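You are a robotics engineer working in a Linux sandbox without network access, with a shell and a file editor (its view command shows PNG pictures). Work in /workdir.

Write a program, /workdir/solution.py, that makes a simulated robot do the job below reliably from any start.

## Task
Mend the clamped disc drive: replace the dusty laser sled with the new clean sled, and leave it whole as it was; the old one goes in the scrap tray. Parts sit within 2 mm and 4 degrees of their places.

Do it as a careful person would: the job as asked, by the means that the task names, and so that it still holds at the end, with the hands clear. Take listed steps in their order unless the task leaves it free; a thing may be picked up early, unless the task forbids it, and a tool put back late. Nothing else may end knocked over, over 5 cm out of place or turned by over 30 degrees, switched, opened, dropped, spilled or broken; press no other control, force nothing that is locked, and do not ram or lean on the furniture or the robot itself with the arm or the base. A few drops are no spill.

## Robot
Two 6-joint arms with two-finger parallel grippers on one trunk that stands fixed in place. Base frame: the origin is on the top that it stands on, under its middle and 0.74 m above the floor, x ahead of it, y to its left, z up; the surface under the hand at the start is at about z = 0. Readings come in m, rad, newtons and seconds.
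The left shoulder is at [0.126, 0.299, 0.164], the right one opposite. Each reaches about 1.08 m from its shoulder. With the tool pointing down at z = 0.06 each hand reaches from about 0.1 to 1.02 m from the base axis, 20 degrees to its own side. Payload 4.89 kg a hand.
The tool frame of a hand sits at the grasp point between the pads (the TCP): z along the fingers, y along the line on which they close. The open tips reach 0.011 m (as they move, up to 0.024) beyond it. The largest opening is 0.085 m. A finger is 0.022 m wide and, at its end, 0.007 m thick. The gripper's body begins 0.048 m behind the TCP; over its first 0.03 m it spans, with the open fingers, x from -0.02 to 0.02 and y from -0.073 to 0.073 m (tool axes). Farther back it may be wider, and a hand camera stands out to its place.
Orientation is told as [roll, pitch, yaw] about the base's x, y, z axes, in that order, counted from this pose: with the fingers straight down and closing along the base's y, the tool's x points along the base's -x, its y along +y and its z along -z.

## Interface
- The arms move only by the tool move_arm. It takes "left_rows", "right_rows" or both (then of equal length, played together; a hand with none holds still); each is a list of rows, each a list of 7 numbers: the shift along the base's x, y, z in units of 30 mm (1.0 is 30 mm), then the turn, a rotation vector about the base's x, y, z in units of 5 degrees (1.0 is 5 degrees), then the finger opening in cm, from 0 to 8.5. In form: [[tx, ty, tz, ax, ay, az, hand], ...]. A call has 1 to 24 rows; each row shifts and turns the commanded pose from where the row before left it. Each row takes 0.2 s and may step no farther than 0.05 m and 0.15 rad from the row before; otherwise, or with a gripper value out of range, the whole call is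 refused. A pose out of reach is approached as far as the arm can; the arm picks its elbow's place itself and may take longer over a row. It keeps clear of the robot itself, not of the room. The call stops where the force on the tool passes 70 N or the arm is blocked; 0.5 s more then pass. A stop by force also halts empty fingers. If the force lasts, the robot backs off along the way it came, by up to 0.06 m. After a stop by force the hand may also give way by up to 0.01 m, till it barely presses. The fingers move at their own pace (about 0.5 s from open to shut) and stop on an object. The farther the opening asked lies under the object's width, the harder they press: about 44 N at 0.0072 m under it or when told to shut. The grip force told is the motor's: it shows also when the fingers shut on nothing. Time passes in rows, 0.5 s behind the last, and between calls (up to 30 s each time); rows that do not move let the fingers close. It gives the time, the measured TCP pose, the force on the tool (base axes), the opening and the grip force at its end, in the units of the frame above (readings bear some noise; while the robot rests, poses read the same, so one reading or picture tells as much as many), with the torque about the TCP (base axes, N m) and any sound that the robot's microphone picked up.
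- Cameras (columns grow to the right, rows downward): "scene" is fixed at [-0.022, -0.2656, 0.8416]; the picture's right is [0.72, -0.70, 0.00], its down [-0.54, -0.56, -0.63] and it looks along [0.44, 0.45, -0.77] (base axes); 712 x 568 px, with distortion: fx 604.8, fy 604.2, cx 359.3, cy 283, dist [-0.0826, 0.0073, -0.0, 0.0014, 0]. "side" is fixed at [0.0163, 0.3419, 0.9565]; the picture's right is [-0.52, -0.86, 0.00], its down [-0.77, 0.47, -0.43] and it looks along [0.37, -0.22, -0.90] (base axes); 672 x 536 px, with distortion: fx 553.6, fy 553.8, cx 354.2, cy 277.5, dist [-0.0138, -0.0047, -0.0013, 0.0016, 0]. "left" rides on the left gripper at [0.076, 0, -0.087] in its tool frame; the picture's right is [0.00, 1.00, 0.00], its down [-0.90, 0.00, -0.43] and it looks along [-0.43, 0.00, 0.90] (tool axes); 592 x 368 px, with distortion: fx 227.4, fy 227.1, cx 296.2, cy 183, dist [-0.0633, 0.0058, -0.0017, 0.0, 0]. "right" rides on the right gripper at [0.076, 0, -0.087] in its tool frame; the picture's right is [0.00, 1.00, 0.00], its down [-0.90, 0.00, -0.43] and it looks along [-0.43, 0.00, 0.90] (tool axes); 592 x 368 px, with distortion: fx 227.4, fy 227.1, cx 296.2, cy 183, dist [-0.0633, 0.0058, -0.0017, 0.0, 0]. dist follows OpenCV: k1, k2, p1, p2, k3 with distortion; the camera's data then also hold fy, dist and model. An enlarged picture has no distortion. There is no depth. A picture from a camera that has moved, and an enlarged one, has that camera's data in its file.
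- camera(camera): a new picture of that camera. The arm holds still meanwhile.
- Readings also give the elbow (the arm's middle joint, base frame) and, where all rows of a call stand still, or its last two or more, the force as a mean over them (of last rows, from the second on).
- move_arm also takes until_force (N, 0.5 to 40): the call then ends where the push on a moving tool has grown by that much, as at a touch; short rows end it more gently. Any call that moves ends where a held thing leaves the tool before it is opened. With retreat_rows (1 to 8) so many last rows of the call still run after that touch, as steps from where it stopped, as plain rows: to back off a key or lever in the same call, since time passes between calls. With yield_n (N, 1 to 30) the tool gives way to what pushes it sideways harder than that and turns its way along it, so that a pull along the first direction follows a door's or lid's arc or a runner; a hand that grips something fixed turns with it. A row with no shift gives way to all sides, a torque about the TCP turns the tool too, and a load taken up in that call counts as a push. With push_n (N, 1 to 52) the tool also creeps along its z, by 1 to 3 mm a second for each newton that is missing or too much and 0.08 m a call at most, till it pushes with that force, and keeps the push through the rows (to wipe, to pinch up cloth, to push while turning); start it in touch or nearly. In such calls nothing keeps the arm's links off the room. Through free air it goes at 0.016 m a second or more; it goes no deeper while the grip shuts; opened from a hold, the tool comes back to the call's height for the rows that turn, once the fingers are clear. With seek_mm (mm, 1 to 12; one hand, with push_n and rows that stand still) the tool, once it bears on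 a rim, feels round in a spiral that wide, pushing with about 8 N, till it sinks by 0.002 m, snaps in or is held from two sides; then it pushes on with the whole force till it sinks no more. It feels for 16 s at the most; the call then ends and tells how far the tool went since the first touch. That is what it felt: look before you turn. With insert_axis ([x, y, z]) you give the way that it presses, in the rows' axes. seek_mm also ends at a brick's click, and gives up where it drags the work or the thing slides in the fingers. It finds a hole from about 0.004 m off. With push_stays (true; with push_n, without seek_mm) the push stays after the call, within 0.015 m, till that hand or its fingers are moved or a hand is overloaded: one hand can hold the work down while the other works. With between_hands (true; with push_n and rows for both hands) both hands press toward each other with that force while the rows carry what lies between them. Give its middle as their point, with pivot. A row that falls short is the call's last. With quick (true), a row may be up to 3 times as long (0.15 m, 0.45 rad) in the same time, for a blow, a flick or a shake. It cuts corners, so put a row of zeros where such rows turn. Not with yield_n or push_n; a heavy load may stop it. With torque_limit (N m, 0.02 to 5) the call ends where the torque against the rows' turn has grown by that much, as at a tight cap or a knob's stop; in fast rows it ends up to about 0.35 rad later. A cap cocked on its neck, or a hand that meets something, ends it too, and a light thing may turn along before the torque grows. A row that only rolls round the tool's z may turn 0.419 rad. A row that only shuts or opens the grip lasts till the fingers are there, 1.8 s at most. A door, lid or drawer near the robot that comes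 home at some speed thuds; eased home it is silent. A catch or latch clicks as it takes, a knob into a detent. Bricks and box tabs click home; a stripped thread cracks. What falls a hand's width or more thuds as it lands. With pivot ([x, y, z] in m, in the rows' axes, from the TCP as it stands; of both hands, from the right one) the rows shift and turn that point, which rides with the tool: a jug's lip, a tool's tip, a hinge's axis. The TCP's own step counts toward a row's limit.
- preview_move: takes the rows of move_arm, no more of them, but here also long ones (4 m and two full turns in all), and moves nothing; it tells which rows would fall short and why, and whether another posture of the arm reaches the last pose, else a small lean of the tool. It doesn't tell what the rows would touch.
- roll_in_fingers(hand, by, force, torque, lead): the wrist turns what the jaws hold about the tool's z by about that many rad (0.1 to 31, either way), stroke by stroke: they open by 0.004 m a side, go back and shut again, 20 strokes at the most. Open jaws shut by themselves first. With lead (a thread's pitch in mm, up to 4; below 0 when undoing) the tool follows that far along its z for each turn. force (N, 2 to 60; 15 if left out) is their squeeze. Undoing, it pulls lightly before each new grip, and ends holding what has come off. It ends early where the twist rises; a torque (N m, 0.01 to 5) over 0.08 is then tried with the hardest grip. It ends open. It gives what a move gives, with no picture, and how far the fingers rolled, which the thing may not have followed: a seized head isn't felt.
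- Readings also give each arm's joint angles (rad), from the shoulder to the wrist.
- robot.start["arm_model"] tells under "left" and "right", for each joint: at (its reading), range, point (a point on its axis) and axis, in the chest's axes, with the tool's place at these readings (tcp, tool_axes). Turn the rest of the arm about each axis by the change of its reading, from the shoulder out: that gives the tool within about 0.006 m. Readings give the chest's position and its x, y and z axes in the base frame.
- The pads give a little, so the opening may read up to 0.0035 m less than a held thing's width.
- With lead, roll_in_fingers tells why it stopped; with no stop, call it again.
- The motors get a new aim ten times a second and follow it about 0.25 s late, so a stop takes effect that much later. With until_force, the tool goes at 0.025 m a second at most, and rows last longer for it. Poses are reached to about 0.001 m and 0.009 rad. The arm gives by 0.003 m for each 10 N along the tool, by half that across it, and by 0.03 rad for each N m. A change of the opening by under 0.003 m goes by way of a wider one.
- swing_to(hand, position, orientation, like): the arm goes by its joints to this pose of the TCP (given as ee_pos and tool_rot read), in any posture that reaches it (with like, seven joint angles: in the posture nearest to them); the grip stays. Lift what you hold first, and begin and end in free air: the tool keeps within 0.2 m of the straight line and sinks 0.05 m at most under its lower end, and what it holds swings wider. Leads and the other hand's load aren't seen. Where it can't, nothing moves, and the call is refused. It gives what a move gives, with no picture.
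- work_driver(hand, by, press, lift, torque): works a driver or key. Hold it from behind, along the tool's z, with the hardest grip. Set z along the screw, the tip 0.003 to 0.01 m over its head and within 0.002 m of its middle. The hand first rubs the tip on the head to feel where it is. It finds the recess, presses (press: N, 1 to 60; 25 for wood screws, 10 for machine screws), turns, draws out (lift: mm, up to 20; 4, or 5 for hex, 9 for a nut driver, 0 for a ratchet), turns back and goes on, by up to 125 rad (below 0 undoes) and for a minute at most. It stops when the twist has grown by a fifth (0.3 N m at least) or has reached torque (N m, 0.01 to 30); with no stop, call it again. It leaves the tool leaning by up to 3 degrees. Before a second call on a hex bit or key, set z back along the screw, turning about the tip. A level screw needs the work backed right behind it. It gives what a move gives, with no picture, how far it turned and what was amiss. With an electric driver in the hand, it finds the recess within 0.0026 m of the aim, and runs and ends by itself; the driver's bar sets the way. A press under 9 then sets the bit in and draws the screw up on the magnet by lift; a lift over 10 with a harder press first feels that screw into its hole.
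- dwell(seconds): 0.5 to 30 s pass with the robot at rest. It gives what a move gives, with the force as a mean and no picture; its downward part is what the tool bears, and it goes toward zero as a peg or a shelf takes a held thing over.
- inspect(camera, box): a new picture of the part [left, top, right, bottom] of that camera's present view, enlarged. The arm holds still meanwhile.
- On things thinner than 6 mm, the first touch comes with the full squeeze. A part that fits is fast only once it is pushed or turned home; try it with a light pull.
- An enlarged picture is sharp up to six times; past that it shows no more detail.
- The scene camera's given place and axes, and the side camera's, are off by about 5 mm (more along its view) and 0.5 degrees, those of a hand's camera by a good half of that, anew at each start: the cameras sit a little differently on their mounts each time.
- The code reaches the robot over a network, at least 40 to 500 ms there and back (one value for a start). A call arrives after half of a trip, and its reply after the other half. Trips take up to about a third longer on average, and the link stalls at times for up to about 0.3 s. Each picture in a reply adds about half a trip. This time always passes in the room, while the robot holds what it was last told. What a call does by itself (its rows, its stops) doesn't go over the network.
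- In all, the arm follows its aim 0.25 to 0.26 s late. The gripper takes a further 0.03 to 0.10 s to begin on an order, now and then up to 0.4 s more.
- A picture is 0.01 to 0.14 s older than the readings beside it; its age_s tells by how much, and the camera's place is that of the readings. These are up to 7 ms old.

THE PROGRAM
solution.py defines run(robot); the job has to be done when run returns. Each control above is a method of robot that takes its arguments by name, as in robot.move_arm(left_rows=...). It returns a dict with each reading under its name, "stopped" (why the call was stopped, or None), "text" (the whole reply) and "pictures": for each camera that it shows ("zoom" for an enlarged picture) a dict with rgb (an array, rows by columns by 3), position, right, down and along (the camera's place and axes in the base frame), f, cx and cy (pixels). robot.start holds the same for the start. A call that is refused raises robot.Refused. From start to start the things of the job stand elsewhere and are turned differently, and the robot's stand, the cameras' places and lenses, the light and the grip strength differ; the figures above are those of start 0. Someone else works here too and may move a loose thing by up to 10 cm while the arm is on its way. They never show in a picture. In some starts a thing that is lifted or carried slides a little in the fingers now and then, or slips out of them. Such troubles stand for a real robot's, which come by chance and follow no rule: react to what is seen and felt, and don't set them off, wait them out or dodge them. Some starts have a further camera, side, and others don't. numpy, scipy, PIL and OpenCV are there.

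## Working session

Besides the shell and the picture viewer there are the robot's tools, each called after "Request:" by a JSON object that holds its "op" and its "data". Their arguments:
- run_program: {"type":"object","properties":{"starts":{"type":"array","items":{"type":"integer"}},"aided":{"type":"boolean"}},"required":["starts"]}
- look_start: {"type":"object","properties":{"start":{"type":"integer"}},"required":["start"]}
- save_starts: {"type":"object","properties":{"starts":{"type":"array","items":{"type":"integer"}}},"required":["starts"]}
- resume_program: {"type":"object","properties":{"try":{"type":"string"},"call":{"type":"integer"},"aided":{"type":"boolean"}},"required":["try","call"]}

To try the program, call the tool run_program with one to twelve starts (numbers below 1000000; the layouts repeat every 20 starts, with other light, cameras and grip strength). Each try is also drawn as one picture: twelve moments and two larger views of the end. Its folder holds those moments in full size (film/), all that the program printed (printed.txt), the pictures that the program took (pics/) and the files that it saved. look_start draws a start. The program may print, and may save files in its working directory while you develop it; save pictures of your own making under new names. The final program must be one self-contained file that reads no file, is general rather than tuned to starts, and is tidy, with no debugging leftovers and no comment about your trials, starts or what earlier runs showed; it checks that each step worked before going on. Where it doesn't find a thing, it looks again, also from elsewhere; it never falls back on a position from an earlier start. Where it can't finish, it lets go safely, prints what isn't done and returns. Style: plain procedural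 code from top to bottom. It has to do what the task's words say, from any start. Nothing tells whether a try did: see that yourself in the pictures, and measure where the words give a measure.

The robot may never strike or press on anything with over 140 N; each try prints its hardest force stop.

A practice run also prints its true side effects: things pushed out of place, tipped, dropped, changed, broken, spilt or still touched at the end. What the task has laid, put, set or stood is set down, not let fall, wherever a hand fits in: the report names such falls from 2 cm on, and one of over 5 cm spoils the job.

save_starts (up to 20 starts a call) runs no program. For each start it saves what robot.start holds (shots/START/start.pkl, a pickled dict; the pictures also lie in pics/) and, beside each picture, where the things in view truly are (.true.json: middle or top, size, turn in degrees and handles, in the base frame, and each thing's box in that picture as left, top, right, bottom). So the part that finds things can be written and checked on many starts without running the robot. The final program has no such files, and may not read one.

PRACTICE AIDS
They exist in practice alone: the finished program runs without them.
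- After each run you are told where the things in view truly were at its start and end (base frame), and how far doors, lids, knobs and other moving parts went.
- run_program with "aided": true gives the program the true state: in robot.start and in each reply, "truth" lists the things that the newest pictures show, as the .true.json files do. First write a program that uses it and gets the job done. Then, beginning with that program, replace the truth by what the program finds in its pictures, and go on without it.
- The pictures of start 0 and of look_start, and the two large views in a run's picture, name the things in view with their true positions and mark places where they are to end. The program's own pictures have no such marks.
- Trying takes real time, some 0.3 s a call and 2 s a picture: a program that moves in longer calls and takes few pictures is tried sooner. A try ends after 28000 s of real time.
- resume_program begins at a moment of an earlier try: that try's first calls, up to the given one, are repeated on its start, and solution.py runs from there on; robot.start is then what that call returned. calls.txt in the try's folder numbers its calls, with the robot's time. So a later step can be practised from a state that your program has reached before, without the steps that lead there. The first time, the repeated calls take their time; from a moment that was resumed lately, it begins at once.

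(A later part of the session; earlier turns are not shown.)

```bash
cd /workdir && cat src/a_head.py src/b_geom.py src/c_model.py src/d_see.py
```

```text
"""Mend the clamped disc drive: lid off, deck plate out, swap the laser sled, plate in, lid on.

The left hand does the work. Its camera finds each thing by fitting the thing's edges to
enlarged pictures. The shut lid tells where the drive is, and so where each part has its seat.
"""
from functools import cache
from heapq import heappop, heappush
from itertools import product

import cv2
import numpy as np
from numpy.linalg import inv, norm
from scipy.optimize import least_squares
from scipy.spatial.transform import Rotation

MM = 0.001
state = {}  # the robot, its last readings and what is known about the things; see run()


class Mishap(Exception):
    """A step went wrong, and can be tried again."""


class Unfinished(Exception):
    """The job can't be done."""


class Hidden(Unfinished):
    """A thing can't be seen, or the lid is in the way of it."""


# ---------------------------------------------------------------- poses (4 x 4 matrices)
# The hand's pose has its origin at the TCP and its z pointing away from the fingertips.

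def frame(x=0.0, y=0.0, z=0.0, yaw=0.0, pitch=0.0, roll=0.0):
    """A pose; the angles are in degrees."""
    pose = np.eye(4)
    pose[:3, :3] = Rotation.from_euler("xyz", (roll, pitch, yaw), degrees=True).as_matrix()
    pose[:3, 3] = x, y, z
    return pose


def nudge(step):
    """The pose made of a shift and a rotation vector."""
    pose = frame(*step[:3])
    pose[:3, :3] = Rotation.from_rotvec(step[3:]).as_matrix()
    return pose


def raised(pose, height):
    """A pose shifted straight up."""
    return frame(z=height) @ pose


def levelled(pose):
    """A pose with its tilt taken out."""
    return frame(*pose[:3, 3], yaw_of(pose))


def carry(pose, points):
    """Points that are given in a pose's own frame, in the frame outside it."""
    return np.asarray(points) @ pose[:3, :3].T + pose[:3, 3]


def yaw_of(pose):
    """The turn about the upright, in degrees."""
    return np.degrees(np.arctan2(pose[1, 0], pose[0, 0]))


def tilt_of(pose):
    """The angle between a pose's z and the upright, in degrees."""
    return np.degrees(np.arccos(np.clip(pose[2, 2], -1, 1)))


def turn_of(pose):
    """The whole angle of a pose's rotation, in degrees."""
    return np.degrees(np.arccos(np.clip((np.trace(pose) - 2) / 2, -1, 1)))


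def near(one, other, distance, angle):
    """Whether two poses lie within a distance (m) and an angle (degrees) of each other."""
    return norm(one[:3, 3] - other[:3, 3]) < distance and turn_of(inv(one) @ other) < angle


# ---------------------------------------------------------------- the things
# Sizes are in mm, in the thing's own frame: the origin lies in the middle of its top face,
# and x points to the back of the drive.
# A mark is a point on the edge of a face: place (3), outward normal (3), face normal (3), tint (3)
# and kind (2).
# The tint is the colour by which the inside exceeds the outside, given the stronger the fainter
# it shows; ANY takes any contrast.
# The kind tells whether the edge only shows where its wall faces away, and how vague it is.
# A solid is a box that the fingers must keep off: x from and to, y from and to, and its top.
# A thing's heights are those above the table at which its top face is searched for.

ANY, DARK, RED, BLUE = (0, 0, 0), (-0.58, -0.58, -0.58), (0.8, -0.4, -0.4), (-0.8, -0.2, 0.6)
AMBER, YELLOW, COPPER, GREY = (0.7, 0.0, -0.7), (0.4, 0.4, -0.8), (2.4, -1.5, -0.9), (-2.4, 1.5, 0.9)
PRINTED, RIM, CORNER, ROUGH = (0, 0.06 * MM), (1, 0.22 * MM), (0, 0.22 * MM), (0, 0.4 * MM)
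STEEP = (-85, -70, -57, -45, -33, -22, 22, 33, 45, 57, 70, 85)  # leans of the grips for a fallen part
TWISTS = (-36, -24, -12, 12, 24, 36)  # turns of the grips for a part that lies askew in a gap


def box(x0, x1, y0, y1):
    """The corners of a rectangle, anticlockwise."""
    return [(x0, y0), (x1, y0), (x1, y1), (x0, y1)]


def outline(corners, tint, kind, spacing, z=0.0, rounding=0.0):
    """Marks along a closed line of straight edges that has the inside on its left."""
    marks = []
    for start, end in zip(np.float64(corners), np.roll(corners, -1, 0)):
        length = norm(end - start)
        way, margin = (end - start) / length, rounding + min(1.0 + spacing / 2, length / 4)
        for step in np.linspace(margin, length - margin, max(2, round((length - 2 * rounding) / spacing))):
            marks.append([*(start + step * way) * MM, z * MM, way[1], -way[0], 0, 0, 0, 1, *tint, *kind])
    return marks


def circle(x, y, radius, tint, count, z=0.0):
    """Marks round a disc."""
    angles = np.arange(count) * 2 * np.pi / count
    return [[(x + radius * c) * MM, (y + radius * s) * MM, z * MM, c, s, 0, 0, 0, 1, *tint, *PRINTED]
            for c, s in zip(np.cos(angles), np.sin(angles))]


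def moved(pose, marks):
    """Marks shifted and turned by a pose."""
    turn = pose[:3, :3].T
    return np.c_[carry(pose, marks[:, :3]), marks[:, 3:6] @ turn, marks[:, 6:9] @ turn, marks[:, 9:]]


def radius_of(marks):
    """How far a thing reaches from its middle."""
    return norm(marks[:, :2], axis=1).max()


def block(length, width, depth, spacing):
    """Marks round all six faces of a block that hangs from the middle of the top face."""
    faces = []
    for turn in [frame(pitch=pitch) for pitch in (0, 90, 180, 270)] + [frame(roll=90), frame(roll=-90)]:
        x, y, z = np.abs(np.array([length, width, depth]) @ turn[:3, :3]) / 2
        face = np.array(outline(box(-x, x, -y, y), ANY, CORNER, spacing, z))
        faces.append(moved(raised(turn, -depth / 2 * MM), face))
    return np.concatenate(faces)


def tip_depth(gap):
    """How far the fingertips reach beyond the TCP at an opening."""
    return np.interp(gap / MM, [0, 10, 20, 30, 40, 50, 60, 70, 85],
                     [24.0, 24.2, 24.1, 23.5, 22.4, 20.9, 18.9, 16.0, 10.8]) * MM


def grips(yaws, width, bite, slacks, shifts=(), leans=(0, -6, 6, -13, 13), twists=(0,), x=0.0, cost=0.0):
    """Ways to hold a thing, with the fingertips `bite` below its top and opened by a slack before.

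    They take it in the middle, or shifted to either side of that. Fingers that come down twisted
    turn the thing straight as they close: the hand's pose on it is "start" before that, and "pose" after.
    """
    ways = []
    for yaw, slack, shift, lean, twist in product(yaws, slacks, (0, *shifts, *np.negative(shifts)), leans, twists):
        tips = frame(x * MM, 0, (11 * np.sin(np.radians(abs(lean))) - bite) * MM, yaw) @ frame(shift * MM)
        hand = frame(pitch=lean) @ frame(z=tip_depth(width * MM))
        ways.append(dict(start=tips @ frame(yaw=twist) @ hand, pose=tips @ hand, width=width * MM,
                         opening=(width + slack + 0.4 * abs(twist)) * MM,
                         cost=cost + 0.04 * (slacks[0] - slack) + 0.03 * (abs(shift) + abs(lean) + abs(twist))))
    return ways


def both_faces(ways, thickness, length, depth):
    """Grips from above and the same ones from below, if the pads cover enough of the side (length, depth) they take."""
    below, firm = frame(z=-thickness * MM, pitch=180), []
    side = MM * np.array(list(product(np.linspace(-length / 2, length / 2, 19), np.linspace(0.1, 0.9, 5) * depth)))
    for way in ways + [dict(way, start=below @ way["start"], pose=below @ way["pose"]) for way in ways]:
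        x, _, z = carry(inv(way["pose"]), side @ [np.cross(way["pose"][:3, 1], (0, 0, 1)), (0, 0, -1)]).T
        if np.mean((np.abs(x) < 11 * MM) & (z > -tip_depth(way["width"]))) * length * depth > 10:
            firm.append(way)
    return firm


def attitudes(breadth, thickness, yaw):
    """Ways for a part to lie, each with a cost: face up, on a long edge, and face down."""
    ways = [(abs(turn) / 200, frame(yaw=turn)) for turn in (0, -90, 90, 180)]
    for turn, roll in product((0, 180), (-90, 90, 180)):
        middle = frame(z=((thickness if roll == 180 else breadth) / 2 - thickness) * MM, yaw=turn, roll=roll)
        ways.append((abs(roll) / 9, middle @ frame(z=thickness / 2 * MM, yaw=yaw)))
    return ways


LID = dict(
    marks=np.array(outline(box(-64.9, 64.9, -65.6, 65.6), ANY, RIM, 4)
                   + outline(box(-59.55, -1.5, -39, 39), ANY, PRINTED, 4, z=0.45)
                   + outline(box(-44.35, -31.75, -35.8, 35.8), YELLOW, PRINTED, 2, z=0.45)),
    heights=(35, 17, 5), thickness=5, solids=[(-65, 65, -66, 66, 0), (2, 5, -14, 14, 19)],
    grips=grips((-90, 90), width=3, bite=-3.3, slacks=(19,), x=3.5),
    attitudes=[(abs(turn) / 200, frame(yaw=turn)) for turn in (0, -90, 90)])
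PLATE = dict(
    marks=np.array(outline(box(-37.9, 37.9, -25.9, 25.9), COPPER, RIM, 2, rounding=4)
                   + outline(box(-29.9, 2, -7.1, 7.1)[::-1], ANY, RIM, 2)
                   + circle(20, 0, 12.35, GREY, 40, z=0.2)
                   + outline(box(-25.8, -11.9, -13.7, -12.3), DARK, PRINTED, 3)
                   + outline(box(-25.8, -11.9, -19.7, -18.3), DARK, PRINTED, 3)),
    heights=(34, 14), thickness=8, solids=[(-38, 38, -26, 26, 0)],
    attitudes=attitudes(breadth=52, thickness=8, yaw=0),
    grips=both_faces(grips((0, 180), width=52, bite=5.3, slacks=(12, 7), shifts=(8, 16, 24))
                     + grips((0, 180), width=52, bite=13, slacks=(12,), shifts=(12, 24), leans=STEEP), 8, 70, 8)
    + both_faces(grips((-90, 90), width=76, bite=5.3, slacks=(8,), shifts=(8, 16), cost=1)
                 + grips((-90, 90), width=76, bite=13, slacks=(8,), shifts=(8, 16), leans=STEEP), 8, 52, 1.2))
SLED = dict(
    marks=np.array(outline([(12, -13.8), (12, 13.8), (9, 13.8), (9, 20.9), (-9, 20.9), (-9, 13.8), (-12, 13.8),
                            (-12, -13.8), (-9, -13.8), (-9, -20.9), (9, -20.9), (9, -13.8)], ANY, RIM, 1.2)
                   + outline(box(-12, -5.9, -12, 12), AMBER, PRINTED, 1.2, z=0.35)
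                   + circle(4.1, 0, 5.45, DARK, 28, z=0.35) + circle(4.1, 0, 2.95, ANY, 16, z=0.55)),
    heights=(20,), thickness=5, solids=[(-12, 12, -21, 21, 0)],
    attitudes=attitudes(breadth=24, thickness=5, yaw=90),
    grips=both_faces(grips((0, 180), width=42, bite=4, slacks=(12, 7), shifts=(3, 6, 10))
                     + grips((0, 180), width=42, bite=4, slacks=(7,), shifts=(3, 6), twists=(-10, 10), cost=0.5)
                     + grips((0, 180), width=42, bite=11, slacks=(12,), shifts=(4,), leans=STEEP), 5, 18, 2.2)
    + both_faces(grips((-90, 90), width=24, bite=3.8, slacks=(11, 6), shifts=(3, 6, 9, 12))
                 + grips((-90, 90), width=24, bite=3.8, slacks=(9,), shifts=(3, 6, 9), twists=TWISTS, cost=0.5)
                 + grips((-90, 90), width=24, bite=11, slacks=(11,), shifts=(5, 9), leans=STEEP), 5, 28, 5.4))

# The edges by which a part is known however it lies: the plate is a sheet with two skirts, the sled a body with ears.
SHEET = np.array(outline(box(-37.9, 37.9, -25.9, 25.9), ANY, CORNER, 2.5, rounding=2)
                 + outline(box(-29.9, 2, -7.1, 7.1)[::-1], ANY, RIM, 2) + circle(20, 0, 8, ANY, 20))
SKIRT, BODY, EARS = moved(frame(y=25 * MM), block(70, 2, 8.2, 2.5)), block(24, 28, 5.4, 1.5), block(18, 42, 2.2, 1.5)
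SKIRT = SKIRT[(SKIRT[:, 2] < -MM) & (SKIRT[:, 7] - SKIRT[:, 8] > 0.5)]
PLATE["edges"] = np.r_[SHEET, moved(frame(z=-1.2 * MM, roll=180), SHEET[np.abs(SHEET[:, 1]) < 25 * MM]),
                       SKIRT, moved(frame(yaw=180), SKIRT), PLATE["marks"][PLATE["marks"][:, 9] < 0]]
SLED["edges"] = np.r_[BODY[(np.abs(BODY[:, 0]) > 9 * MM) | (BODY[:, 2] < -MM)], EARS[np.abs(EARS[:, 1]) > 14 * MM],
                      SLED["marks"][SLED["marks"][:, 2] > 0]]

TRAY = dict(
    marks=np.array(outline(box(-64.8, 64.8, -49.6, 49.6), RED, ROUGH, 5, z=-0.8, rounding=14)), heights=(25,),
    solids=[(-60, 60, -45, 45, -21), (-65, -60, -42, 42, 0), (60, 65, -42, 42, 0), (-57, 57, -50, -45, 0),
            (-57, 57, 45, 50, 0)] + [(x - 4, x + 4, y - 4, y + 4, 0) for x, y in box(-58.5, 58.5, -43.5, 43.5)])
BLOCK_MAT = dict(
    marks=np.array(outline(box(-116, 116, -79.5, 79.5), BLUE, ROUGH, 10, z=-0.8)
                   + outline(box(-11.3, 84.6, -48, 48), ANY, ROUGH, 6, z=13.7)
                   + outline(box(-91.7, -75.9, 31.2, 48.9), ANY, ROUGH, 3, z=8.7)),
    heights=(3,), solids=[(-116, 116, -80, 80, 0), (-11.3, 84.6, -48, 48, 14), (-92, -75.5, 31, 49, 10)])
BAR_MAT = dict(
    marks=np.array(outline(box(-45.2, 45.2, -78.8, 78.8), BLUE, ROUGH, 8, z=-0.8)
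                   + outline(box(-27.2, -19.8, -66, -6.5), ANY, ROUGH, 5, z=7)
                   + outline(box(20.8, 28.2, -66, -6.5), ANY, ROUGH, 5, z=7)),
    heights=(3,), solids=[(-45, 45, -79, 79, 0), (-28, -19, -66, -6, 8), (20, 29, -66, -6, 8), (-15, 4, 36, 55, 10)])
DRIVE = dict(  # in the frame of the shut lid: floor, walls, clamps, base, the sled's stops and the spindle
    solids=[(-65, 65, -66, 66, -10), (-69, -61, -66, 66, 1), (22, 65, -66, 66, 0), (-65, 65, -66, -45, 0),
            (-65, 65, 45, 66, 0), (-30, 30, -85, -66, -8), (-30, 30, 66, 85, -8),
            (-60, 60, -92, 92, -29), (-52, -21, -15, 15, -6), (-13, 12, -13, 13, -5)])
THINGS = {"lid": LID, "deck plate": PLATE, "dusty sled": SLED, "clean sled": SLED, "scrap tray": TRAY,
          "block mat": BLOCK_MAT, "bar mat": BAR_MAT, "drive": DRIVE}

# Where a part's top face comes to lie: in the drive, laid aside on a mat, and in the tray.
SEATS = {"lid": frame(), "deck plate": frame(-20.5 * MM, 0, -3.1 * MM),
         "dusty sled": frame(-36.5 * MM, 0, -5.2 * MM), "clean sled": frame(-36.5 * MM, 0, -5.2 * MM)}
STAND = "block mat", frame(-83.8 * MM, 40 * MM, 15.3 * MM)
RESTS = {"lid": ("block mat", frame(36.7 * MM, 0, 14.9 * MM)), "dusty sled": STAND, "clean sled": STAND,
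         "deck plate": ("bar mat", frame(0.5 * MM, -36.2 * MM, 16.2 * MM))}
IN_TRAY = frame(z=-15.2 * MM)


# ---------------------------------------------------------------- pictures and edge fitting

FREE = np.array([0.05, 0.05, 0.03, 0.2, 0.2, 0.5])  # how far a fit may stray: shift (m), turn (rad)
LEVEL = FREE * (1, 1, 1, 0, 0, 1)
FLAT = FREE * (1, 1, 0, 0, 0, 1)
MOUNT_PLAY = np.array([0.004, 0.004, 0.004, 0.008, 0.008, 0.008])


def lens_of(picture):
    """A picture's camera: its stated pose and its lens."""
    camera = frame(*picture["position"])
    axes = np.stack([picture["right"], picture["down"], picture["along"]], 1)
    camera[:3, :3] = Rotation.from_matrix(axes).as_matrix()
    return dict(camera=camera, f=picture["f"], fy=picture.get("fy", picture["f"]), cx=picture["cx"],
                cy=picture["cy"], dist=picture.get("dist", np.zeros(5)), size=np.array(picture["rgb"].shape[1::-1]))


def project(view, points, mount=None):
    """The pixels of points of the base frame, and their depths."""
    camera = view["camera"] @ (state["mount"] if mount is None else mount)
    local = (points - camera[:3, 3]) @ camera[:3, :3]
    depth = np.maximum(local[..., 2], MM)
    x, y = np.clip(local[..., 0] / depth, -2, 2), np.clip(local[..., 1] / depth, -2, 2)
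    k1, k2, p1, p2, k3 = view["dist"]
    r2 = x * x + y * y
    bend = 1 + r2 * (k1 + r2 * (k2 + r2 * k3))
    u = x * bend + 2 * p1 * x * y + p2 * (r2 + 2 * x * x)
    v = y * bend + p1 * (r2 + 2 * y * y) + 2 * p2 * x * y
    return np.stack([view["f"] * u + view["cx"], view["fy"] * v + view["cy"]], -1), depth


def eye(view):
    """The point from which a view was taken."""
    return (view["camera"] @ state["mount"])[:3, 3]


def sample(image, pixels):
    """An image's values at a table of pixels."""
    pixels = np.float32(pixels)
    return cv2.remap(image, pixels[..., 0], pixels[..., 1], cv2.INTER_LINEAR)


def make_view(picture):
    """A picture of the hand's camera, with a mask of the pixels that the gripper leaves free."""
    view = dict(lens_of(picture), rgb=np.float32(picture["rgb"]), free=np.ones(picture["rgb"].shape[:2], np.uint8))
    view["hand"] = view["camera"] @ inv(state["bracket"])
    half, tip = state["gap"] / 2, -tip_depth(state["gap"])
    pad = (-0.012, 0.012), [(half - 0.001, tip - 0.001), (half + 0.009, tip - 0.001),
                            (half - 0.001, tip + 0.045), (half + 0.017, tip + 0.035)]
    links = (-0.02, 0.02), [(half + 0.001, tip + 0.034), (half + 0.036, tip + 0.034), (0.078, 0.055), (0.004, 0.06)]
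    palm = (-0.024, 0.02), [(0, 0.047), (0.05, 0.047), (0, 0.07), (0.05, 0.07)]
    for ends, profile in (pad, links, palm):
        for side in (1, -1):
            corners = carry(view["hand"], [(x, side * y, z) for x in ends for y, z in profile])
            cv2.fillConvexPoly(view["free"], cv2.convexHull(np.int32(np.round(project(view, corners)[0]))), 0)
    return view


def photograph(marks, pose, margin):
    """An enlarged view of where a thing is expected."""
    present = dict(state["lens"], camera=state["hand"] @ state["bracket"])
    pixels, depth = project(present, carry(pose, marks[:, :3]))
    border = margin * present["f"] / depth.mean()
    low = np.clip(pixels.min(0) - border, 0, present["size"] - 60)
    high = np.clip(pixels.max(0) + border, low + 60, present["size"])
    reply = state["robot"].inspect(camera="left", box=[int(edge) for edge in (*low, *high)])
    return make_view(reply["pictures"]["zoom"])


def best_few(found, count, distance=0.0, angle=0.0):
    """Of scores with their poses, the best few that don't lie near each other."""
    few = []
    for score, pose in sorted(found, key=lambda entry: -entry[0])[:50 * count]:
        if len(few) < count and not any(near(pose, other, distance, angle) for _, other in few):
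            few.append((score, pose))
    return few


def search(view, marks, guess, span, turn):
    """The best few poses, with scores, in the plane of a guess and within `span` (m) and `turn` (degrees) of it."""
    marks = marks[np.abs(marks[:, 2]) < MM]
    marks = marks[::1 + len(marks) // 90]
    radius, distance = radius_of(marks), norm(eye(view) - guess[:3, 3])
    cell = max(radius / 35, 0.67 * distance / view["f"])
    rim, size = int(radius / cell) + 2, 2 * int(span / cell) + 1
    steps = (np.arange(size + 2 * rim) - size // 2 - rim) * cell
    x, y = np.meshgrid(steps, steps, indexing="ij")
    pixels, depth = project(view, carry(guess, np.stack([x, y, 0 * x], -1)))
    head_on = sample(cv2.GaussianBlur(view["rgb"], (0, 0), 0.4 * cell * view["f"] / distance), pixels)
    hidden = cv2.erode(sample(view["free"], pixels) * (depth > 0.03), np.ones((5, 5))) == 0
    by_x, by_y = cv2.Sobel(head_on, -1, 0, 1) / 4, cv2.Sobel(head_on, -1, 1, 0) / 4
    weights = np.where(marks[:, 9:12].any(1), 1.0, 0.5)
    answers, found = {}, []
    for yaw in np.linspace(-turn, turn, 2 * int(np.radians(turn) * radius / cell / 2) + 3):
        cells = np.int32(np.round(carry(frame(yaw=yaw), marks[:, :3])[:, :2] / cell)) + rim
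        ways = np.round((np.degrees(np.arctan2(marks[:, 4], marks[:, 3])) + yaw) / 22.5) % 16
        score = np.zeros((size, size), np.float32)
        for (i, j), way, tint, weight in zip(cells, ways, map(tuple, marks[:, 9:12]), weights):
            if (way, tint) not in answers:
                answer = np.where(hidden, 0.25, edge_strength(by_x, by_y, way * np.pi / 8, tint))
                answers[way, tint] = np.float32(answer * weight / weights.sum())
            score += answers[way, tint][i:i + size, j:j + size]
        for _ in range(3):
            _, best, _, (j, i) = cv2.minMaxLoc(score)
            found.append((best, guess @ frame(steps[i + rim], steps[j + rim], 0, yaw)))
            cv2.circle(score, (j, i), rim // 2, 0, -1)
    return best_few(found, 3, radius / 2, 35)


def edge_strength(by_x, by_y, angle, tint):
    """From 0 to 1: how clearly each cell lies on an edge with this outward normal and tint."""
    c, s = np.float32([np.cos(angle), np.sin(angle)])
    across, along = -c * by_x - s * by_y, s * by_x - c * by_y
    if any(tint):
        contrast = across @ np.float32(tint) - np.abs(along @ np.float32(tint))
    else:
        contrast = (norm(across, axis=2) - norm(along, axis=2)) / 3 ** 0.5
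    strength = np.tanh(np.maximum(contrast, 0) / 12)
    return 0.7 * cv2.dilate(strength, np.ones((3, 3))) + 0.3 * strength


def edge_volumes(view, grid, cell):
    """For each of eight ways in a view: how near, from 0 to 3, the points of a grid show to an edge."""
    shrink = 2 * norm(eye(view) - grid.mean((0, 1, 2))) / (cell * view["f"])
    small = cv2.resize(view["rgb"], None, None, shrink, shrink, cv2.INTER_AREA)
    edges = cv2.Canny(cv2.GaussianBlur(np.uint8(small), (0, 0), 0.6), 12, 24, L2gradient=True) > 0
    by_x, by_y = cv2.Sobel(small, -1, 1, 0), cv2.Sobel(small, -1, 0, 1)
    doubled = np.arctan2(2 * np.sum(by_x * by_y, 2), np.sum(by_x ** 2 - by_y ** 2, 2))
    pixels = project(view, grid)[0].reshape(-1, grid.shape[2], 2)
    volumes = []
    for way in range(8):
        away = cv2.distanceTransform(np.uint8(~edges | (np.cos(doubled - way * np.pi / 4) < 0.77)), cv2.DIST_L2, 3)
        nearness = sample(np.clip(4.2 - away, 0, 3), (pixels + 0.5) * shrink - 0.5)
        volumes.append(np.uint8(np.where(sample(view["free"], pixels), nearness, 1)).ravel())
    return volumes


def search_space(views, marks, middle, span):
    """The best few poses, in any attitude and within `span` (m) of a point, that explain edges in all the views."""
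    radius, marks = radius_of(marks), marks[::1 + len(marks) // 110]
    cells, rim = radius / 16 * np.array([1, 1, 2]), np.array([18, 18, 10])
    size, levels = 2 * int(span / cells[0]) + 1, int(0.045 / cells[2]) + 1
    side, corner = size + 2 * rim[0], np.r_[middle[:2] - span, state["table"]]
    k, i, j = np.mgrid[:levels + 2 * rim[2] + 1, :side, :side]
    grid = corner + (np.stack([i, j, k], -1) - rim) * cells
    sights = [(edge_volumes(view, grid, cells[0]), (eye(view) - middle) / norm(eye(view) - middle),
               project(view, middle + MM * np.eye(3))[0] - project(view, middle)[0]) for view in views]
    found, length = [], levels * side * side
    for step, yaw in product(range(150), np.arange(0, 360, 7.5)):
        attitude = frame(yaw=yaw, pitch=np.degrees(np.arccos(1 - (step + 0.5) / 75))) @ frame(yaw=137.5 * step)
        places, normals, faces = np.split(moved(attitude, marks)[:, :9], 3, axis=1)
        starts, tangents = (np.int64(np.round(places / cells)) + rim) @ (side, 1, side * side), np.cross(faces, normals)
        total, count = np.zeros(length, np.uint16), 0
        for volumes, toward, to_pixels in sights:
            shown = (faces @ toward > 0.2) & (np.abs(tangents @ toward) < 0.9)
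            right, down = (tangents[shown] @ to_pixels).T
            score = np.zeros(length, np.uint8)
            for start, way in zip(starts[shown], np.int64(np.round(np.arctan2(-right, down) * 8 / np.pi)) % 8):
                score += volumes[way][start:start + length]
            total, count = total + score, count + shown.sum()
        total = total.reshape(levels, side, side)[:, :size, :size]
        k, i, j = np.unravel_index(total.argmax(), total.shape)
        found.append(((total[k, i, j] - 0.75 * count) / count ** 0.5, frame(*corner + cells * (i, j, k)) @ attitude))
    return best_few(found, 16, radius / 3, 22)


def match_edges(view, marks, pose, reach):
    """The marks in sight, each with the pixel, within `reach` (m), where its edge shows."""
    places, normals, faces = np.split(moved(pose, marks)[:, :9], 3, axis=1)
    pixels, depth = project(view, places)
    scale = view["f"] / depth
    along = project(view, places + MM * np.cross(faces, normals))[0] - pixels
    shown = (norm(along, axis=1) > 0.4 * MM * scale) & (depth > 0.03)
    along /= norm(along, axis=1, keepdims=True) + 1e-9
    across = along[:, ::-1] * (-1, 1)
    toward = (eye(view) - places) / norm(eye(view) - places, axis=1, keepdims=True)
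    shown &= (np.sum(toward * normals, 1) * marks[:, 12] < 0.02) & (np.sum(toward * faces, 1) > 0.15)
    for side in (-3, 3):
        shown &= sample(view["free"], (pixels + side * across)[None])[0] > 0
    if shown.sum() < 12:
        return None
    marks, pixels, along, across, scale = (a[shown] for a in (marks, pixels, along, across, scale))

    count = int(2 * max(1.5, max(reach, 3 * marks[:, 13].max()) * np.median(scale))) + 1
    offsets = np.arange(-count - 5, count + 6) / 2
    width = np.clip(0.5 * MM * np.median(scale), 0.7, 3.0)
    grid = pixels[:, None] + offsets[None, :, None] * across[:, None]
    colours = np.mean([sample(view["rgb"], grid + k * width * along[:, None]) for k in (-1, -0.5, 0, 0.5, 1)], 0)
    weights = np.array([1, 3, 6, 8, 6, 0, -6, -8, -6, -3, -1]) / 24
    step = sum(weight * colours[:, k:k + 2 * count + 1] for k, weight in enumerate(weights))
    tinted = np.einsum("nkc,nc->nk", step, marks[:, 9:12]) / (norm(marks[:, 9:12], axis=1, keepdims=True) + 1e-9)
    contrast = np.where(marks[:, 9:12].any(1)[:, None], tinted, norm(step, axis=2) / 3 ** 0.5)

    inner, offsets, rows = contrast[:, 1:-1], offsets[6:-6], np.arange(len(marks))
    peaks = (inner >= contrast[:, :-2]) & (inner > contrast[:, 2:])
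    best = np.argmax(inner * peaks * (1 - 0.5 * (2 * offsets / count) ** 2), 1)
    before, top, after = (contrast[rows, best + k] for k in range(3))
    found = peaks[rows, best] & (top > 4)
    offset = found * (offsets[best] + 0.25 * (before - after) / np.minimum(before - 2 * top + after, -1e-6))
    return dict(marks=marks, edges=pixels + offset[:, None] * across, across=across, found=found,
                noise=np.hypot(0.15 + 2 / np.maximum(top, 1), marks[:, 13] * scale),
                hit=found & (np.abs(offset) < 0.4 + 2.5 * marks[:, 13] * scale))


def hits_of(views, marks, pose):
    """The share of the marks in sight that lie on an edge, and how many are in sight."""
    matches = [match_edges(view, marks, pose, 0.6 * MM) for view in views]
    hits = [hit for seen in matches if seen for hit in seen["hit"]]
    return sum(hits) / max(len(hits), 1), len(hits)


def fit(views, marks, poses, play, reaches=(2.0, 1.0, 0.6), calibrate=False):
    """Fit a thing's pose, and on request the camera's mount, to the edges in the views.

    It starts from one pose for each view, and returns the pose and the share of the marks
    in sight that lie on an edge.
    """
    pose = first = poses[0]
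    play = np.r_[play, MOUNT_PLAY] if calibrate else play
    strayed = np.zeros(len(play))
    for reach in reaches:
        matches = [(view, match_edges(view, marks, start, reach * MM)) for view, start in zip(views, poses)]
        matches = [(view, seen) for view, seen in matches if seen and seen["found"].sum() >= 8]
        if not matches:
            return pose, 0.0

        def misses(values):
            step = values * play
            trial, mount = first @ nudge(step[:6]), nudge(step[6:]) if calibrate else None
            parts = [values]
            for view, seen in matches:
                pixels = project(view, carry(trial, seen["marks"][:, :3]), mount)[0]
                parts.append((np.sum((pixels - seen["edges"]) * seen["across"], 1) / seen["noise"])[seen["found"]])
            return np.concatenate(parts)

        loss = "soft_l1" if reach == reaches[0] else "cauchy"
        strayed = least_squares(misses, strayed, loss=loss, f_scale=reach / 0.6, max_nfev=30).x
        pose = first @ nudge((strayed * play)[:6])
        poses = [pose] * len(views)
        if calibrate:
            state["mount"] = nudge((strayed * play)[6:])
    return pose, hits_of(views, marks, pose)[0]


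def has_clean_lens(view, pose):
    """Whether a sled's lens is blue, judged against the black ring round it."""
    lens, ring = (np.median(sample(view["rgb"], project(view, carry(pose, np.array(
        circle(4, 0, radius, ANY, 24))[:, :3]))[0][None])[0], 0) + 10 for radius in (1.9, 4.2))
    return lens[2] / lens[0] > ring[2] / ring[0]


def spot(view, name, guess, span, turn):
    """A thing's pose as one view shows it near a guess, or None."""
    marks = THINGS[name]["marks"]
    found = search(view, marks, guess, span, turn)
    size = radius_of(marks) / MM
    fits = [fit([view], marks, [pose], FREE, (1 + size / 20, 2.0, 1.0, 0.6))
            for score, pose in found if score > max(0.5, found[0][0] - 0.15)]
    for pose, quality in sorted(fits, key=lambda entry: -entry[1]):
        if quality > 0.66 and ("sled" not in name or has_clean_lens(view, pose) == (name == "clean sled")):
            return pose
    return None
```

```bash
cd /workdir && cat src/e_arm.py src/f_find.py
```

```text
# ---------------------------------------------------------------- the arm

YAW_LIMIT = 105  # degrees that the wrist turns either way, all over the table


def hand_pose(reply, side="left"):
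    """The pose of a hand, from a reply's readings."""
    return frame(*reply[side + "_ee_pos"], *np.degrees(reply[side + "_tool_rot"])[::-1])


def rows_between(start, goal, opening, stride):
    """Rows for a straight move that turns the wrist by way of its middle position."""
    ends = [np.r_[pose[:3, 3], Rotation.from_matrix(pose[:3, :3]).as_euler("xyz", degrees=True)[::-1]]
            for pose in (start, goal)]
    change = ends[1] - ends[0]
    count = 1 + int(max(norm(change[:3]) / stride, np.abs(change[3:]).sum() / 8))
    poses = [frame(*values) for values in np.linspace(*ends, count + 1)]
    rows = []
    for before, after in zip(poses, poses[1:]):
        turn = Rotation.from_matrix(after[:3, :3] @ before[:3, :3].T).as_rotvec(degrees=True)
        rows.append(np.r_[(after - before)[:3, 3] / 0.03, turn / 5, opening * 100].tolist())
    return rows


def slipped():
    """Whether the fingers have closed farther than the held part would let them."""
    return state["gap"] < state["width"] - min(4 * MM, state["width"] / 2)


def move(goal, stride=0.04, until_force=None):
    """Move the left hand straight to a pose. Returns whether a touch ended the move."""
    rows = rows_between(state["hand"], goal, state["opening"], stride) + [[0.0] * 6 + [state["opening"] * 100]]
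    options = dict(until_force=until_force) if until_force else {}
    start, stopped = state["hand"], None
    while rows and not stopped:
        reply = state["robot"].move_arm(left_rows=rows[:24], **options)
        rows, stopped = rows[24:], reply["stopped"]
        state.update(hand=hand_pose(reply), gap=reply["left_finger_gap"], force=np.array(reply["left_ft_force"]))
        state["heard"] += [line for line in reply["text"].splitlines() if line.startswith("heard")]
    if state["width"] and slipped():
        gone = (state["hand"] - start)[:3, 3]
        state["lag"] = gone / 2 * min(1.0, 4 * stride / (norm(gone) + MM))  # a slip is felt up to four rows late
        raise Mishap("it slipped out of the fingers")
    if stopped and not until_force:
        raise Mishap("the arm was stopped: " + stopped)
    return bool(stopped)


def settle(goal, stride=0.04):
    """Move to a pose, and correct what the arm misses of it."""
    move(goal, stride)
    if not near(state["hand"], goal, 6 * MM, 3):
        raise Mishap("the hand can't get there")
    for _ in range(8):
        miss = goal[:3, 3] - state["hand"][:3, 3]
        if norm(miss * (1, 1, 0.6)) < 0.5 * MM or norm(state["force"]) > 5:
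            break
        move(frame(*0.5 * miss) @ state["hand"])


def set_fingers(opening):
    """Open or close the fingers, and give them time to get there."""
    state.update(opening=opening, width=0.0)
    for _ in range(2):
        move(state["hand"])


def travel_height():
    """The height of the TCP at which the hand, and what it holds, clear all the things."""
    tops = [carry(pose, MM * np.array([x, y, solid[4]]))[2] for name, pose in state["poses"].items()
            for solid in THINGS[name]["solids"] for x, y in box(*solid[:4])]
    return max(tops, default=state["table"] + 0.06) + 0.01 + state["hang"]


def travel(goal):
    """Go up, across and down to a pose. Returns whether the way down was free."""
    height = travel_height() + 0.05 * max(abs(goal[2, 1]), abs(state["hand"][2, 1]))
    stride = 0.025 if state["width"] else 0.045
    if state["hand"][2, 3] < height - 2 * MM:
        move(raised(state["hand"], height - state["hand"][2, 3]), 0.015)
    move(raised(goal, max(0.0, height - goal[2, 3])), stride)
    return goal[2, 3] >= height or not move(goal, 0.005, until_force=6)


def reachable(hand):
    """Whether the arm reaches a pose, with some room to spare."""
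    rows = rows_between(state["hand"], frame(-6 * MM, 0, -4 * MM) @ hand, state["opening"], 1.0)
    return len(rows) <= 24 and "fall short" not in state["robot"].preview_move(left_rows=rows)["text"]


def park_right_arm():
    """Take the right hand up and to its own side, out of the left one's way."""
    start = hand_pose(state["robot"].start, "right")
    above = raised(start, max(0.0, 0.34 - start[2, 3]))
    rows = rows_between(start, above, 0.085, 0.045) + rows_between(above, frame(0.45, -0.56, 0.34), 0.085, 0.045)
    for first in range(0, len(rows), 24):
        stopped = state["robot"].move_arm(right_rows=rows[first:first + 24])["stopped"]
        if stopped:
            raise Unfinished("the right arm was stopped: " + stopped)


# ---------------------------------------------------------------- finding the things

def all_but(name):
    """The known poses of the other things."""
    return {other: pose for other, pose in state["poses"].items() if other != name}


def ground(points, things):
    """The height of what lies under each point."""
    heights = np.full(len(points), state["table"])
    for name, pose in things.items():
        if tilt_of(pose) < 60:
            x, y, z = carry(inv(pose), points).T / MM
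            for x0, x1, y0, y1, top in THINGS[name]["solids"]:
                under = (x > x0) & (x < x1) & (y > y0) & (y < y1)
                heights[under] = np.maximum(heights[under], points[under, 2] + (top - z[under]) * MM)
    return heights


def room_ahead(height):
    """How far forward the hand may go at a height: the leaflet stands behind the drive."""
    return state["poses"]["drive"][0, 3] + 0.08 + 0.35 * height if "drive" in state["poses"] else np.inf


def on_leaflet(pose):
    """Whether a place lies as far back as the leaflet, whose drawings look like the parts."""
    x, y, _ = (pose - state["poses"].get("drive", pose))[:3, 3]
    return x > 0.145 and y < 0.12


def vantage(name, pose, aside=0.0, yaw=0.0, height=None):
    """A pose of the hand from which its camera sees all of a thing, clear of the fingers."""
    height = max(height or 0.06 + radius_of(THINGS[name]["marks"]), travel_height() + 0.01 - pose[2, 3])
    behind, _, above = state["bracket"][:3, 3]
    hand = frame(*pose[:3, 3], yaw) @ frame(-behind - 0.25 * (height + above), aside * (height + above), height)
    hand[0, 3] = min(hand[0, 3], room_ahead(hand[2, 3]) + (-0.015 if yaw else 0.035))
    return hand


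def look_from(hand):
    """Take the empty hand and its camera to a pose, or as near to it as the arm gets."""
    try:
        travel(hand)
    except Mishap as mishap:
        print(f"on the way to a look: {mishap}")


def measure(name, guess):
    """Look at a thing from two sides and note its pose. Returns whether it was there."""
    marks, views, poses = THINGS[name]["marks"], [], []
    for aside, span, turn in ((-0.22, 0.025, 180), (0.22, 0.01, 8)):
        look_from(vantage(name, guess, aside))
        views.append(photograph(marks, guess, span))
        guess = spot(views[-1], name, guess, span, turn)
        if guess is None:
            return False
        poses.append(guess)
    pose, quality = fit(views, marks, poses, FREE, (0.7, 1.0, 0.6))
    if tilt_of(pose) < max(1.2, np.degrees(1.2 * MM / radius_of(marks))):
        pose, quality = fit(views, marks, [levelled(pose)] * 2, LEVEL, (0.7, 0.6))
    agreed = quality > 0.4 and all(near(pose, single, 0.006, 6) for single in poses)
    if agreed:
        state["poses"][name] = pose
    return agreed


def sight(name, lookout):
    """Search a whole picture for a thing that lies flat. Returns its rough pose, or None."""
    look_from(lookout)
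    thing, view = THINGS[name], make_view(state["robot"].camera(camera="left")["pictures"]["left"])
    x, y, z = eye(view)
    found = [entry for height in thing["heights"]
             for entry in search(view, thing["marks"], frame(x + 0.3 * z, y, state["table"] + height * MM), z, 180)]
    for score, guess in best_few(found, 3):
        if score > 0.65:
            pose = spot(photograph(thing["marks"], guess, 0.015), name, guess, 0.015, 180)
            if pose is not None and -0.02 < pose[2, 3] - state["table"] < 0.07 and not on_leaflet(pose):
                return pose
    return None


def rate_fallen(name, views, start):
    """Fit a part from a start. Returns a score, whether the fit is convincing, and the pose."""
    marks, others = THINGS[name]["edges"], all_but(name)
    pose, quality = fit(views, marks, [start] * len(views), FREE, (radius_of(marks) / MM / 8, 2.0, 1.0, 0.6))
    points = carry(pose, marks[:, :3])
    gaps = points[:, 2] - ground(points, others)
    possible = (gaps.min() < 0.007 and np.percentile(gaps, 20) > -0.01 and not on_leaflet(pose)
                and not any(near(pose, others[other], 0.008, 360) for other in others if "sled" in other))
    # Print has edges everywhere, so it counts only how much better the marks hit than they do a little off.
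    offsets = 1.6 * MM * np.array([(1, 1, 1), (-1, -1, 1), (1, -1, -1), (-1, 1, -1)])
    clarity = possible * (quality - np.mean([hits_of(views, marks, pose @ frame(*off))[0] for off in offsets]))
    return clarity * hits_of(views, marks, pose)[1], quality > 0.58 and clarity > 0.26, pose


def measure_fallen(name, guess):
    """Look round a place from five sides for a part that lies anyhow. Returns whether its pose could be noted."""
    if "edges" not in THINGS[name]:
        return False
    marks, depth, views = THINGS[name]["edges"], THINGS[name]["thickness"] * MM, []
    for aside, yaw in ((0.5, -90), (0.5, 0), (-0.5, 0), (-0.5, 90), (0.4, 90)):
        look_from(vantage(name, guess, aside, yaw, 0.15))
        views.append(photograph(marks, guess, 0.065))
    found = [rate_fallen(name, views, start) for _, start in search_space(views, marks, guess[:3, 3], 0.065)]
    best = max(found, key=lambda entry: entry[0])[2]
    found += [rate_fallen(name, views, best @ turn)
              for turn in (frame(yaw=180), frame(z=-depth, roll=180), frame(z=-depth, pitch=180))]
    _, convincing, pose = max(found, key=lambda entry: entry[0])
    if convincing:
        state["poses"][name] = pose
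    return convincing


def searches(name):
    """Look for a thing where it was, round there and all over the table. Yields whether each look found it."""
    def confirm(guess):
        return guess is not None and (tilt_of(guess) > 30 and measure_fallen(name, guess) or measure(name, guess))

    last_seen = state["poses"].get(name)
    if last_seen is not None:
        yield confirm(last_seen)
        x, y = last_seen[:2, 3]
        for yaw in (0, -80, 80):
            yield confirm(sight(name, frame(min(x, 0.48), y, state["table"] + 0.22, yaw)))
        yield measure_fallen(name, last_seen)
    for x, yaw in ((0.38, 0), (0.27, 0), (0.46, 0), (0.36, -80), (0.36, 80)):
        for y in sorted((-0.15, 0.18, 0.5), key=lambda y: abs(y - state["hand"][1, 3])):
            yield confirm(sight(name, frame(x, y, state["table"] + 0.29, yaw)))
    if last_seen is not None:
        for x, y in ((0, 0.1), (0, -0.1), (0.09, 0.05), (0.09, -0.05), (-0.07, 0.05), (-0.07, -0.05)):
            yield measure_fallen(name, frame(x, y) @ last_seen)


def find(name):
    """A thing's present pose."""
    if not any(searches(name)):
        raise Hidden(f"the {name} is nowhere to be seen")
    return state["poses"][name]


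def calibrate():
    """Work out how the camera sits on the hand from views of the shut lid; the lid gives the drive's pose."""
    lid, views, poses = find("lid"), [], []
    middle = frame(*lid[:3, 3])
    for yaw, lean, aside, height in ((90, -20, 0, 0.15), (90, 0, -0.3, 0.07), (0, 0, 0, 0.07), (0, 25, 0, 0.15),
                                     (0, -25, 0, 0.1), (-90, 0, 0.3, 0.07), (-90, 20, 0, 0.15)):
        look_from(middle @ frame(roll=lean) @ inv(middle) @ vantage("lid", lid, aside, yaw, height))
        view = photograph(LID["marks"], lid, 0.015)
        pose = spot(view, "lid", lid, 0.015, 8)
        if pose is not None:
            views.append(view)
            poses.append(pose)
    if len(views) < 4:
        raise Mishap("the lid shows in too few pictures")
    lid, quality = fit(views, LID["marks"], poses, FREE, (0.7, 1.5, 1.0, 0.6), calibrate=True)
    if quality < 0.6 or tilt_of(lid) > 2:
        raise Mishap("the pictures of the lid don't agree")
    state["poses"]["lid"] = state["poses"]["drive"] = levelled(lid)
    state["table"] = lid[2, 3] - LID["heights"][0] * MM
```

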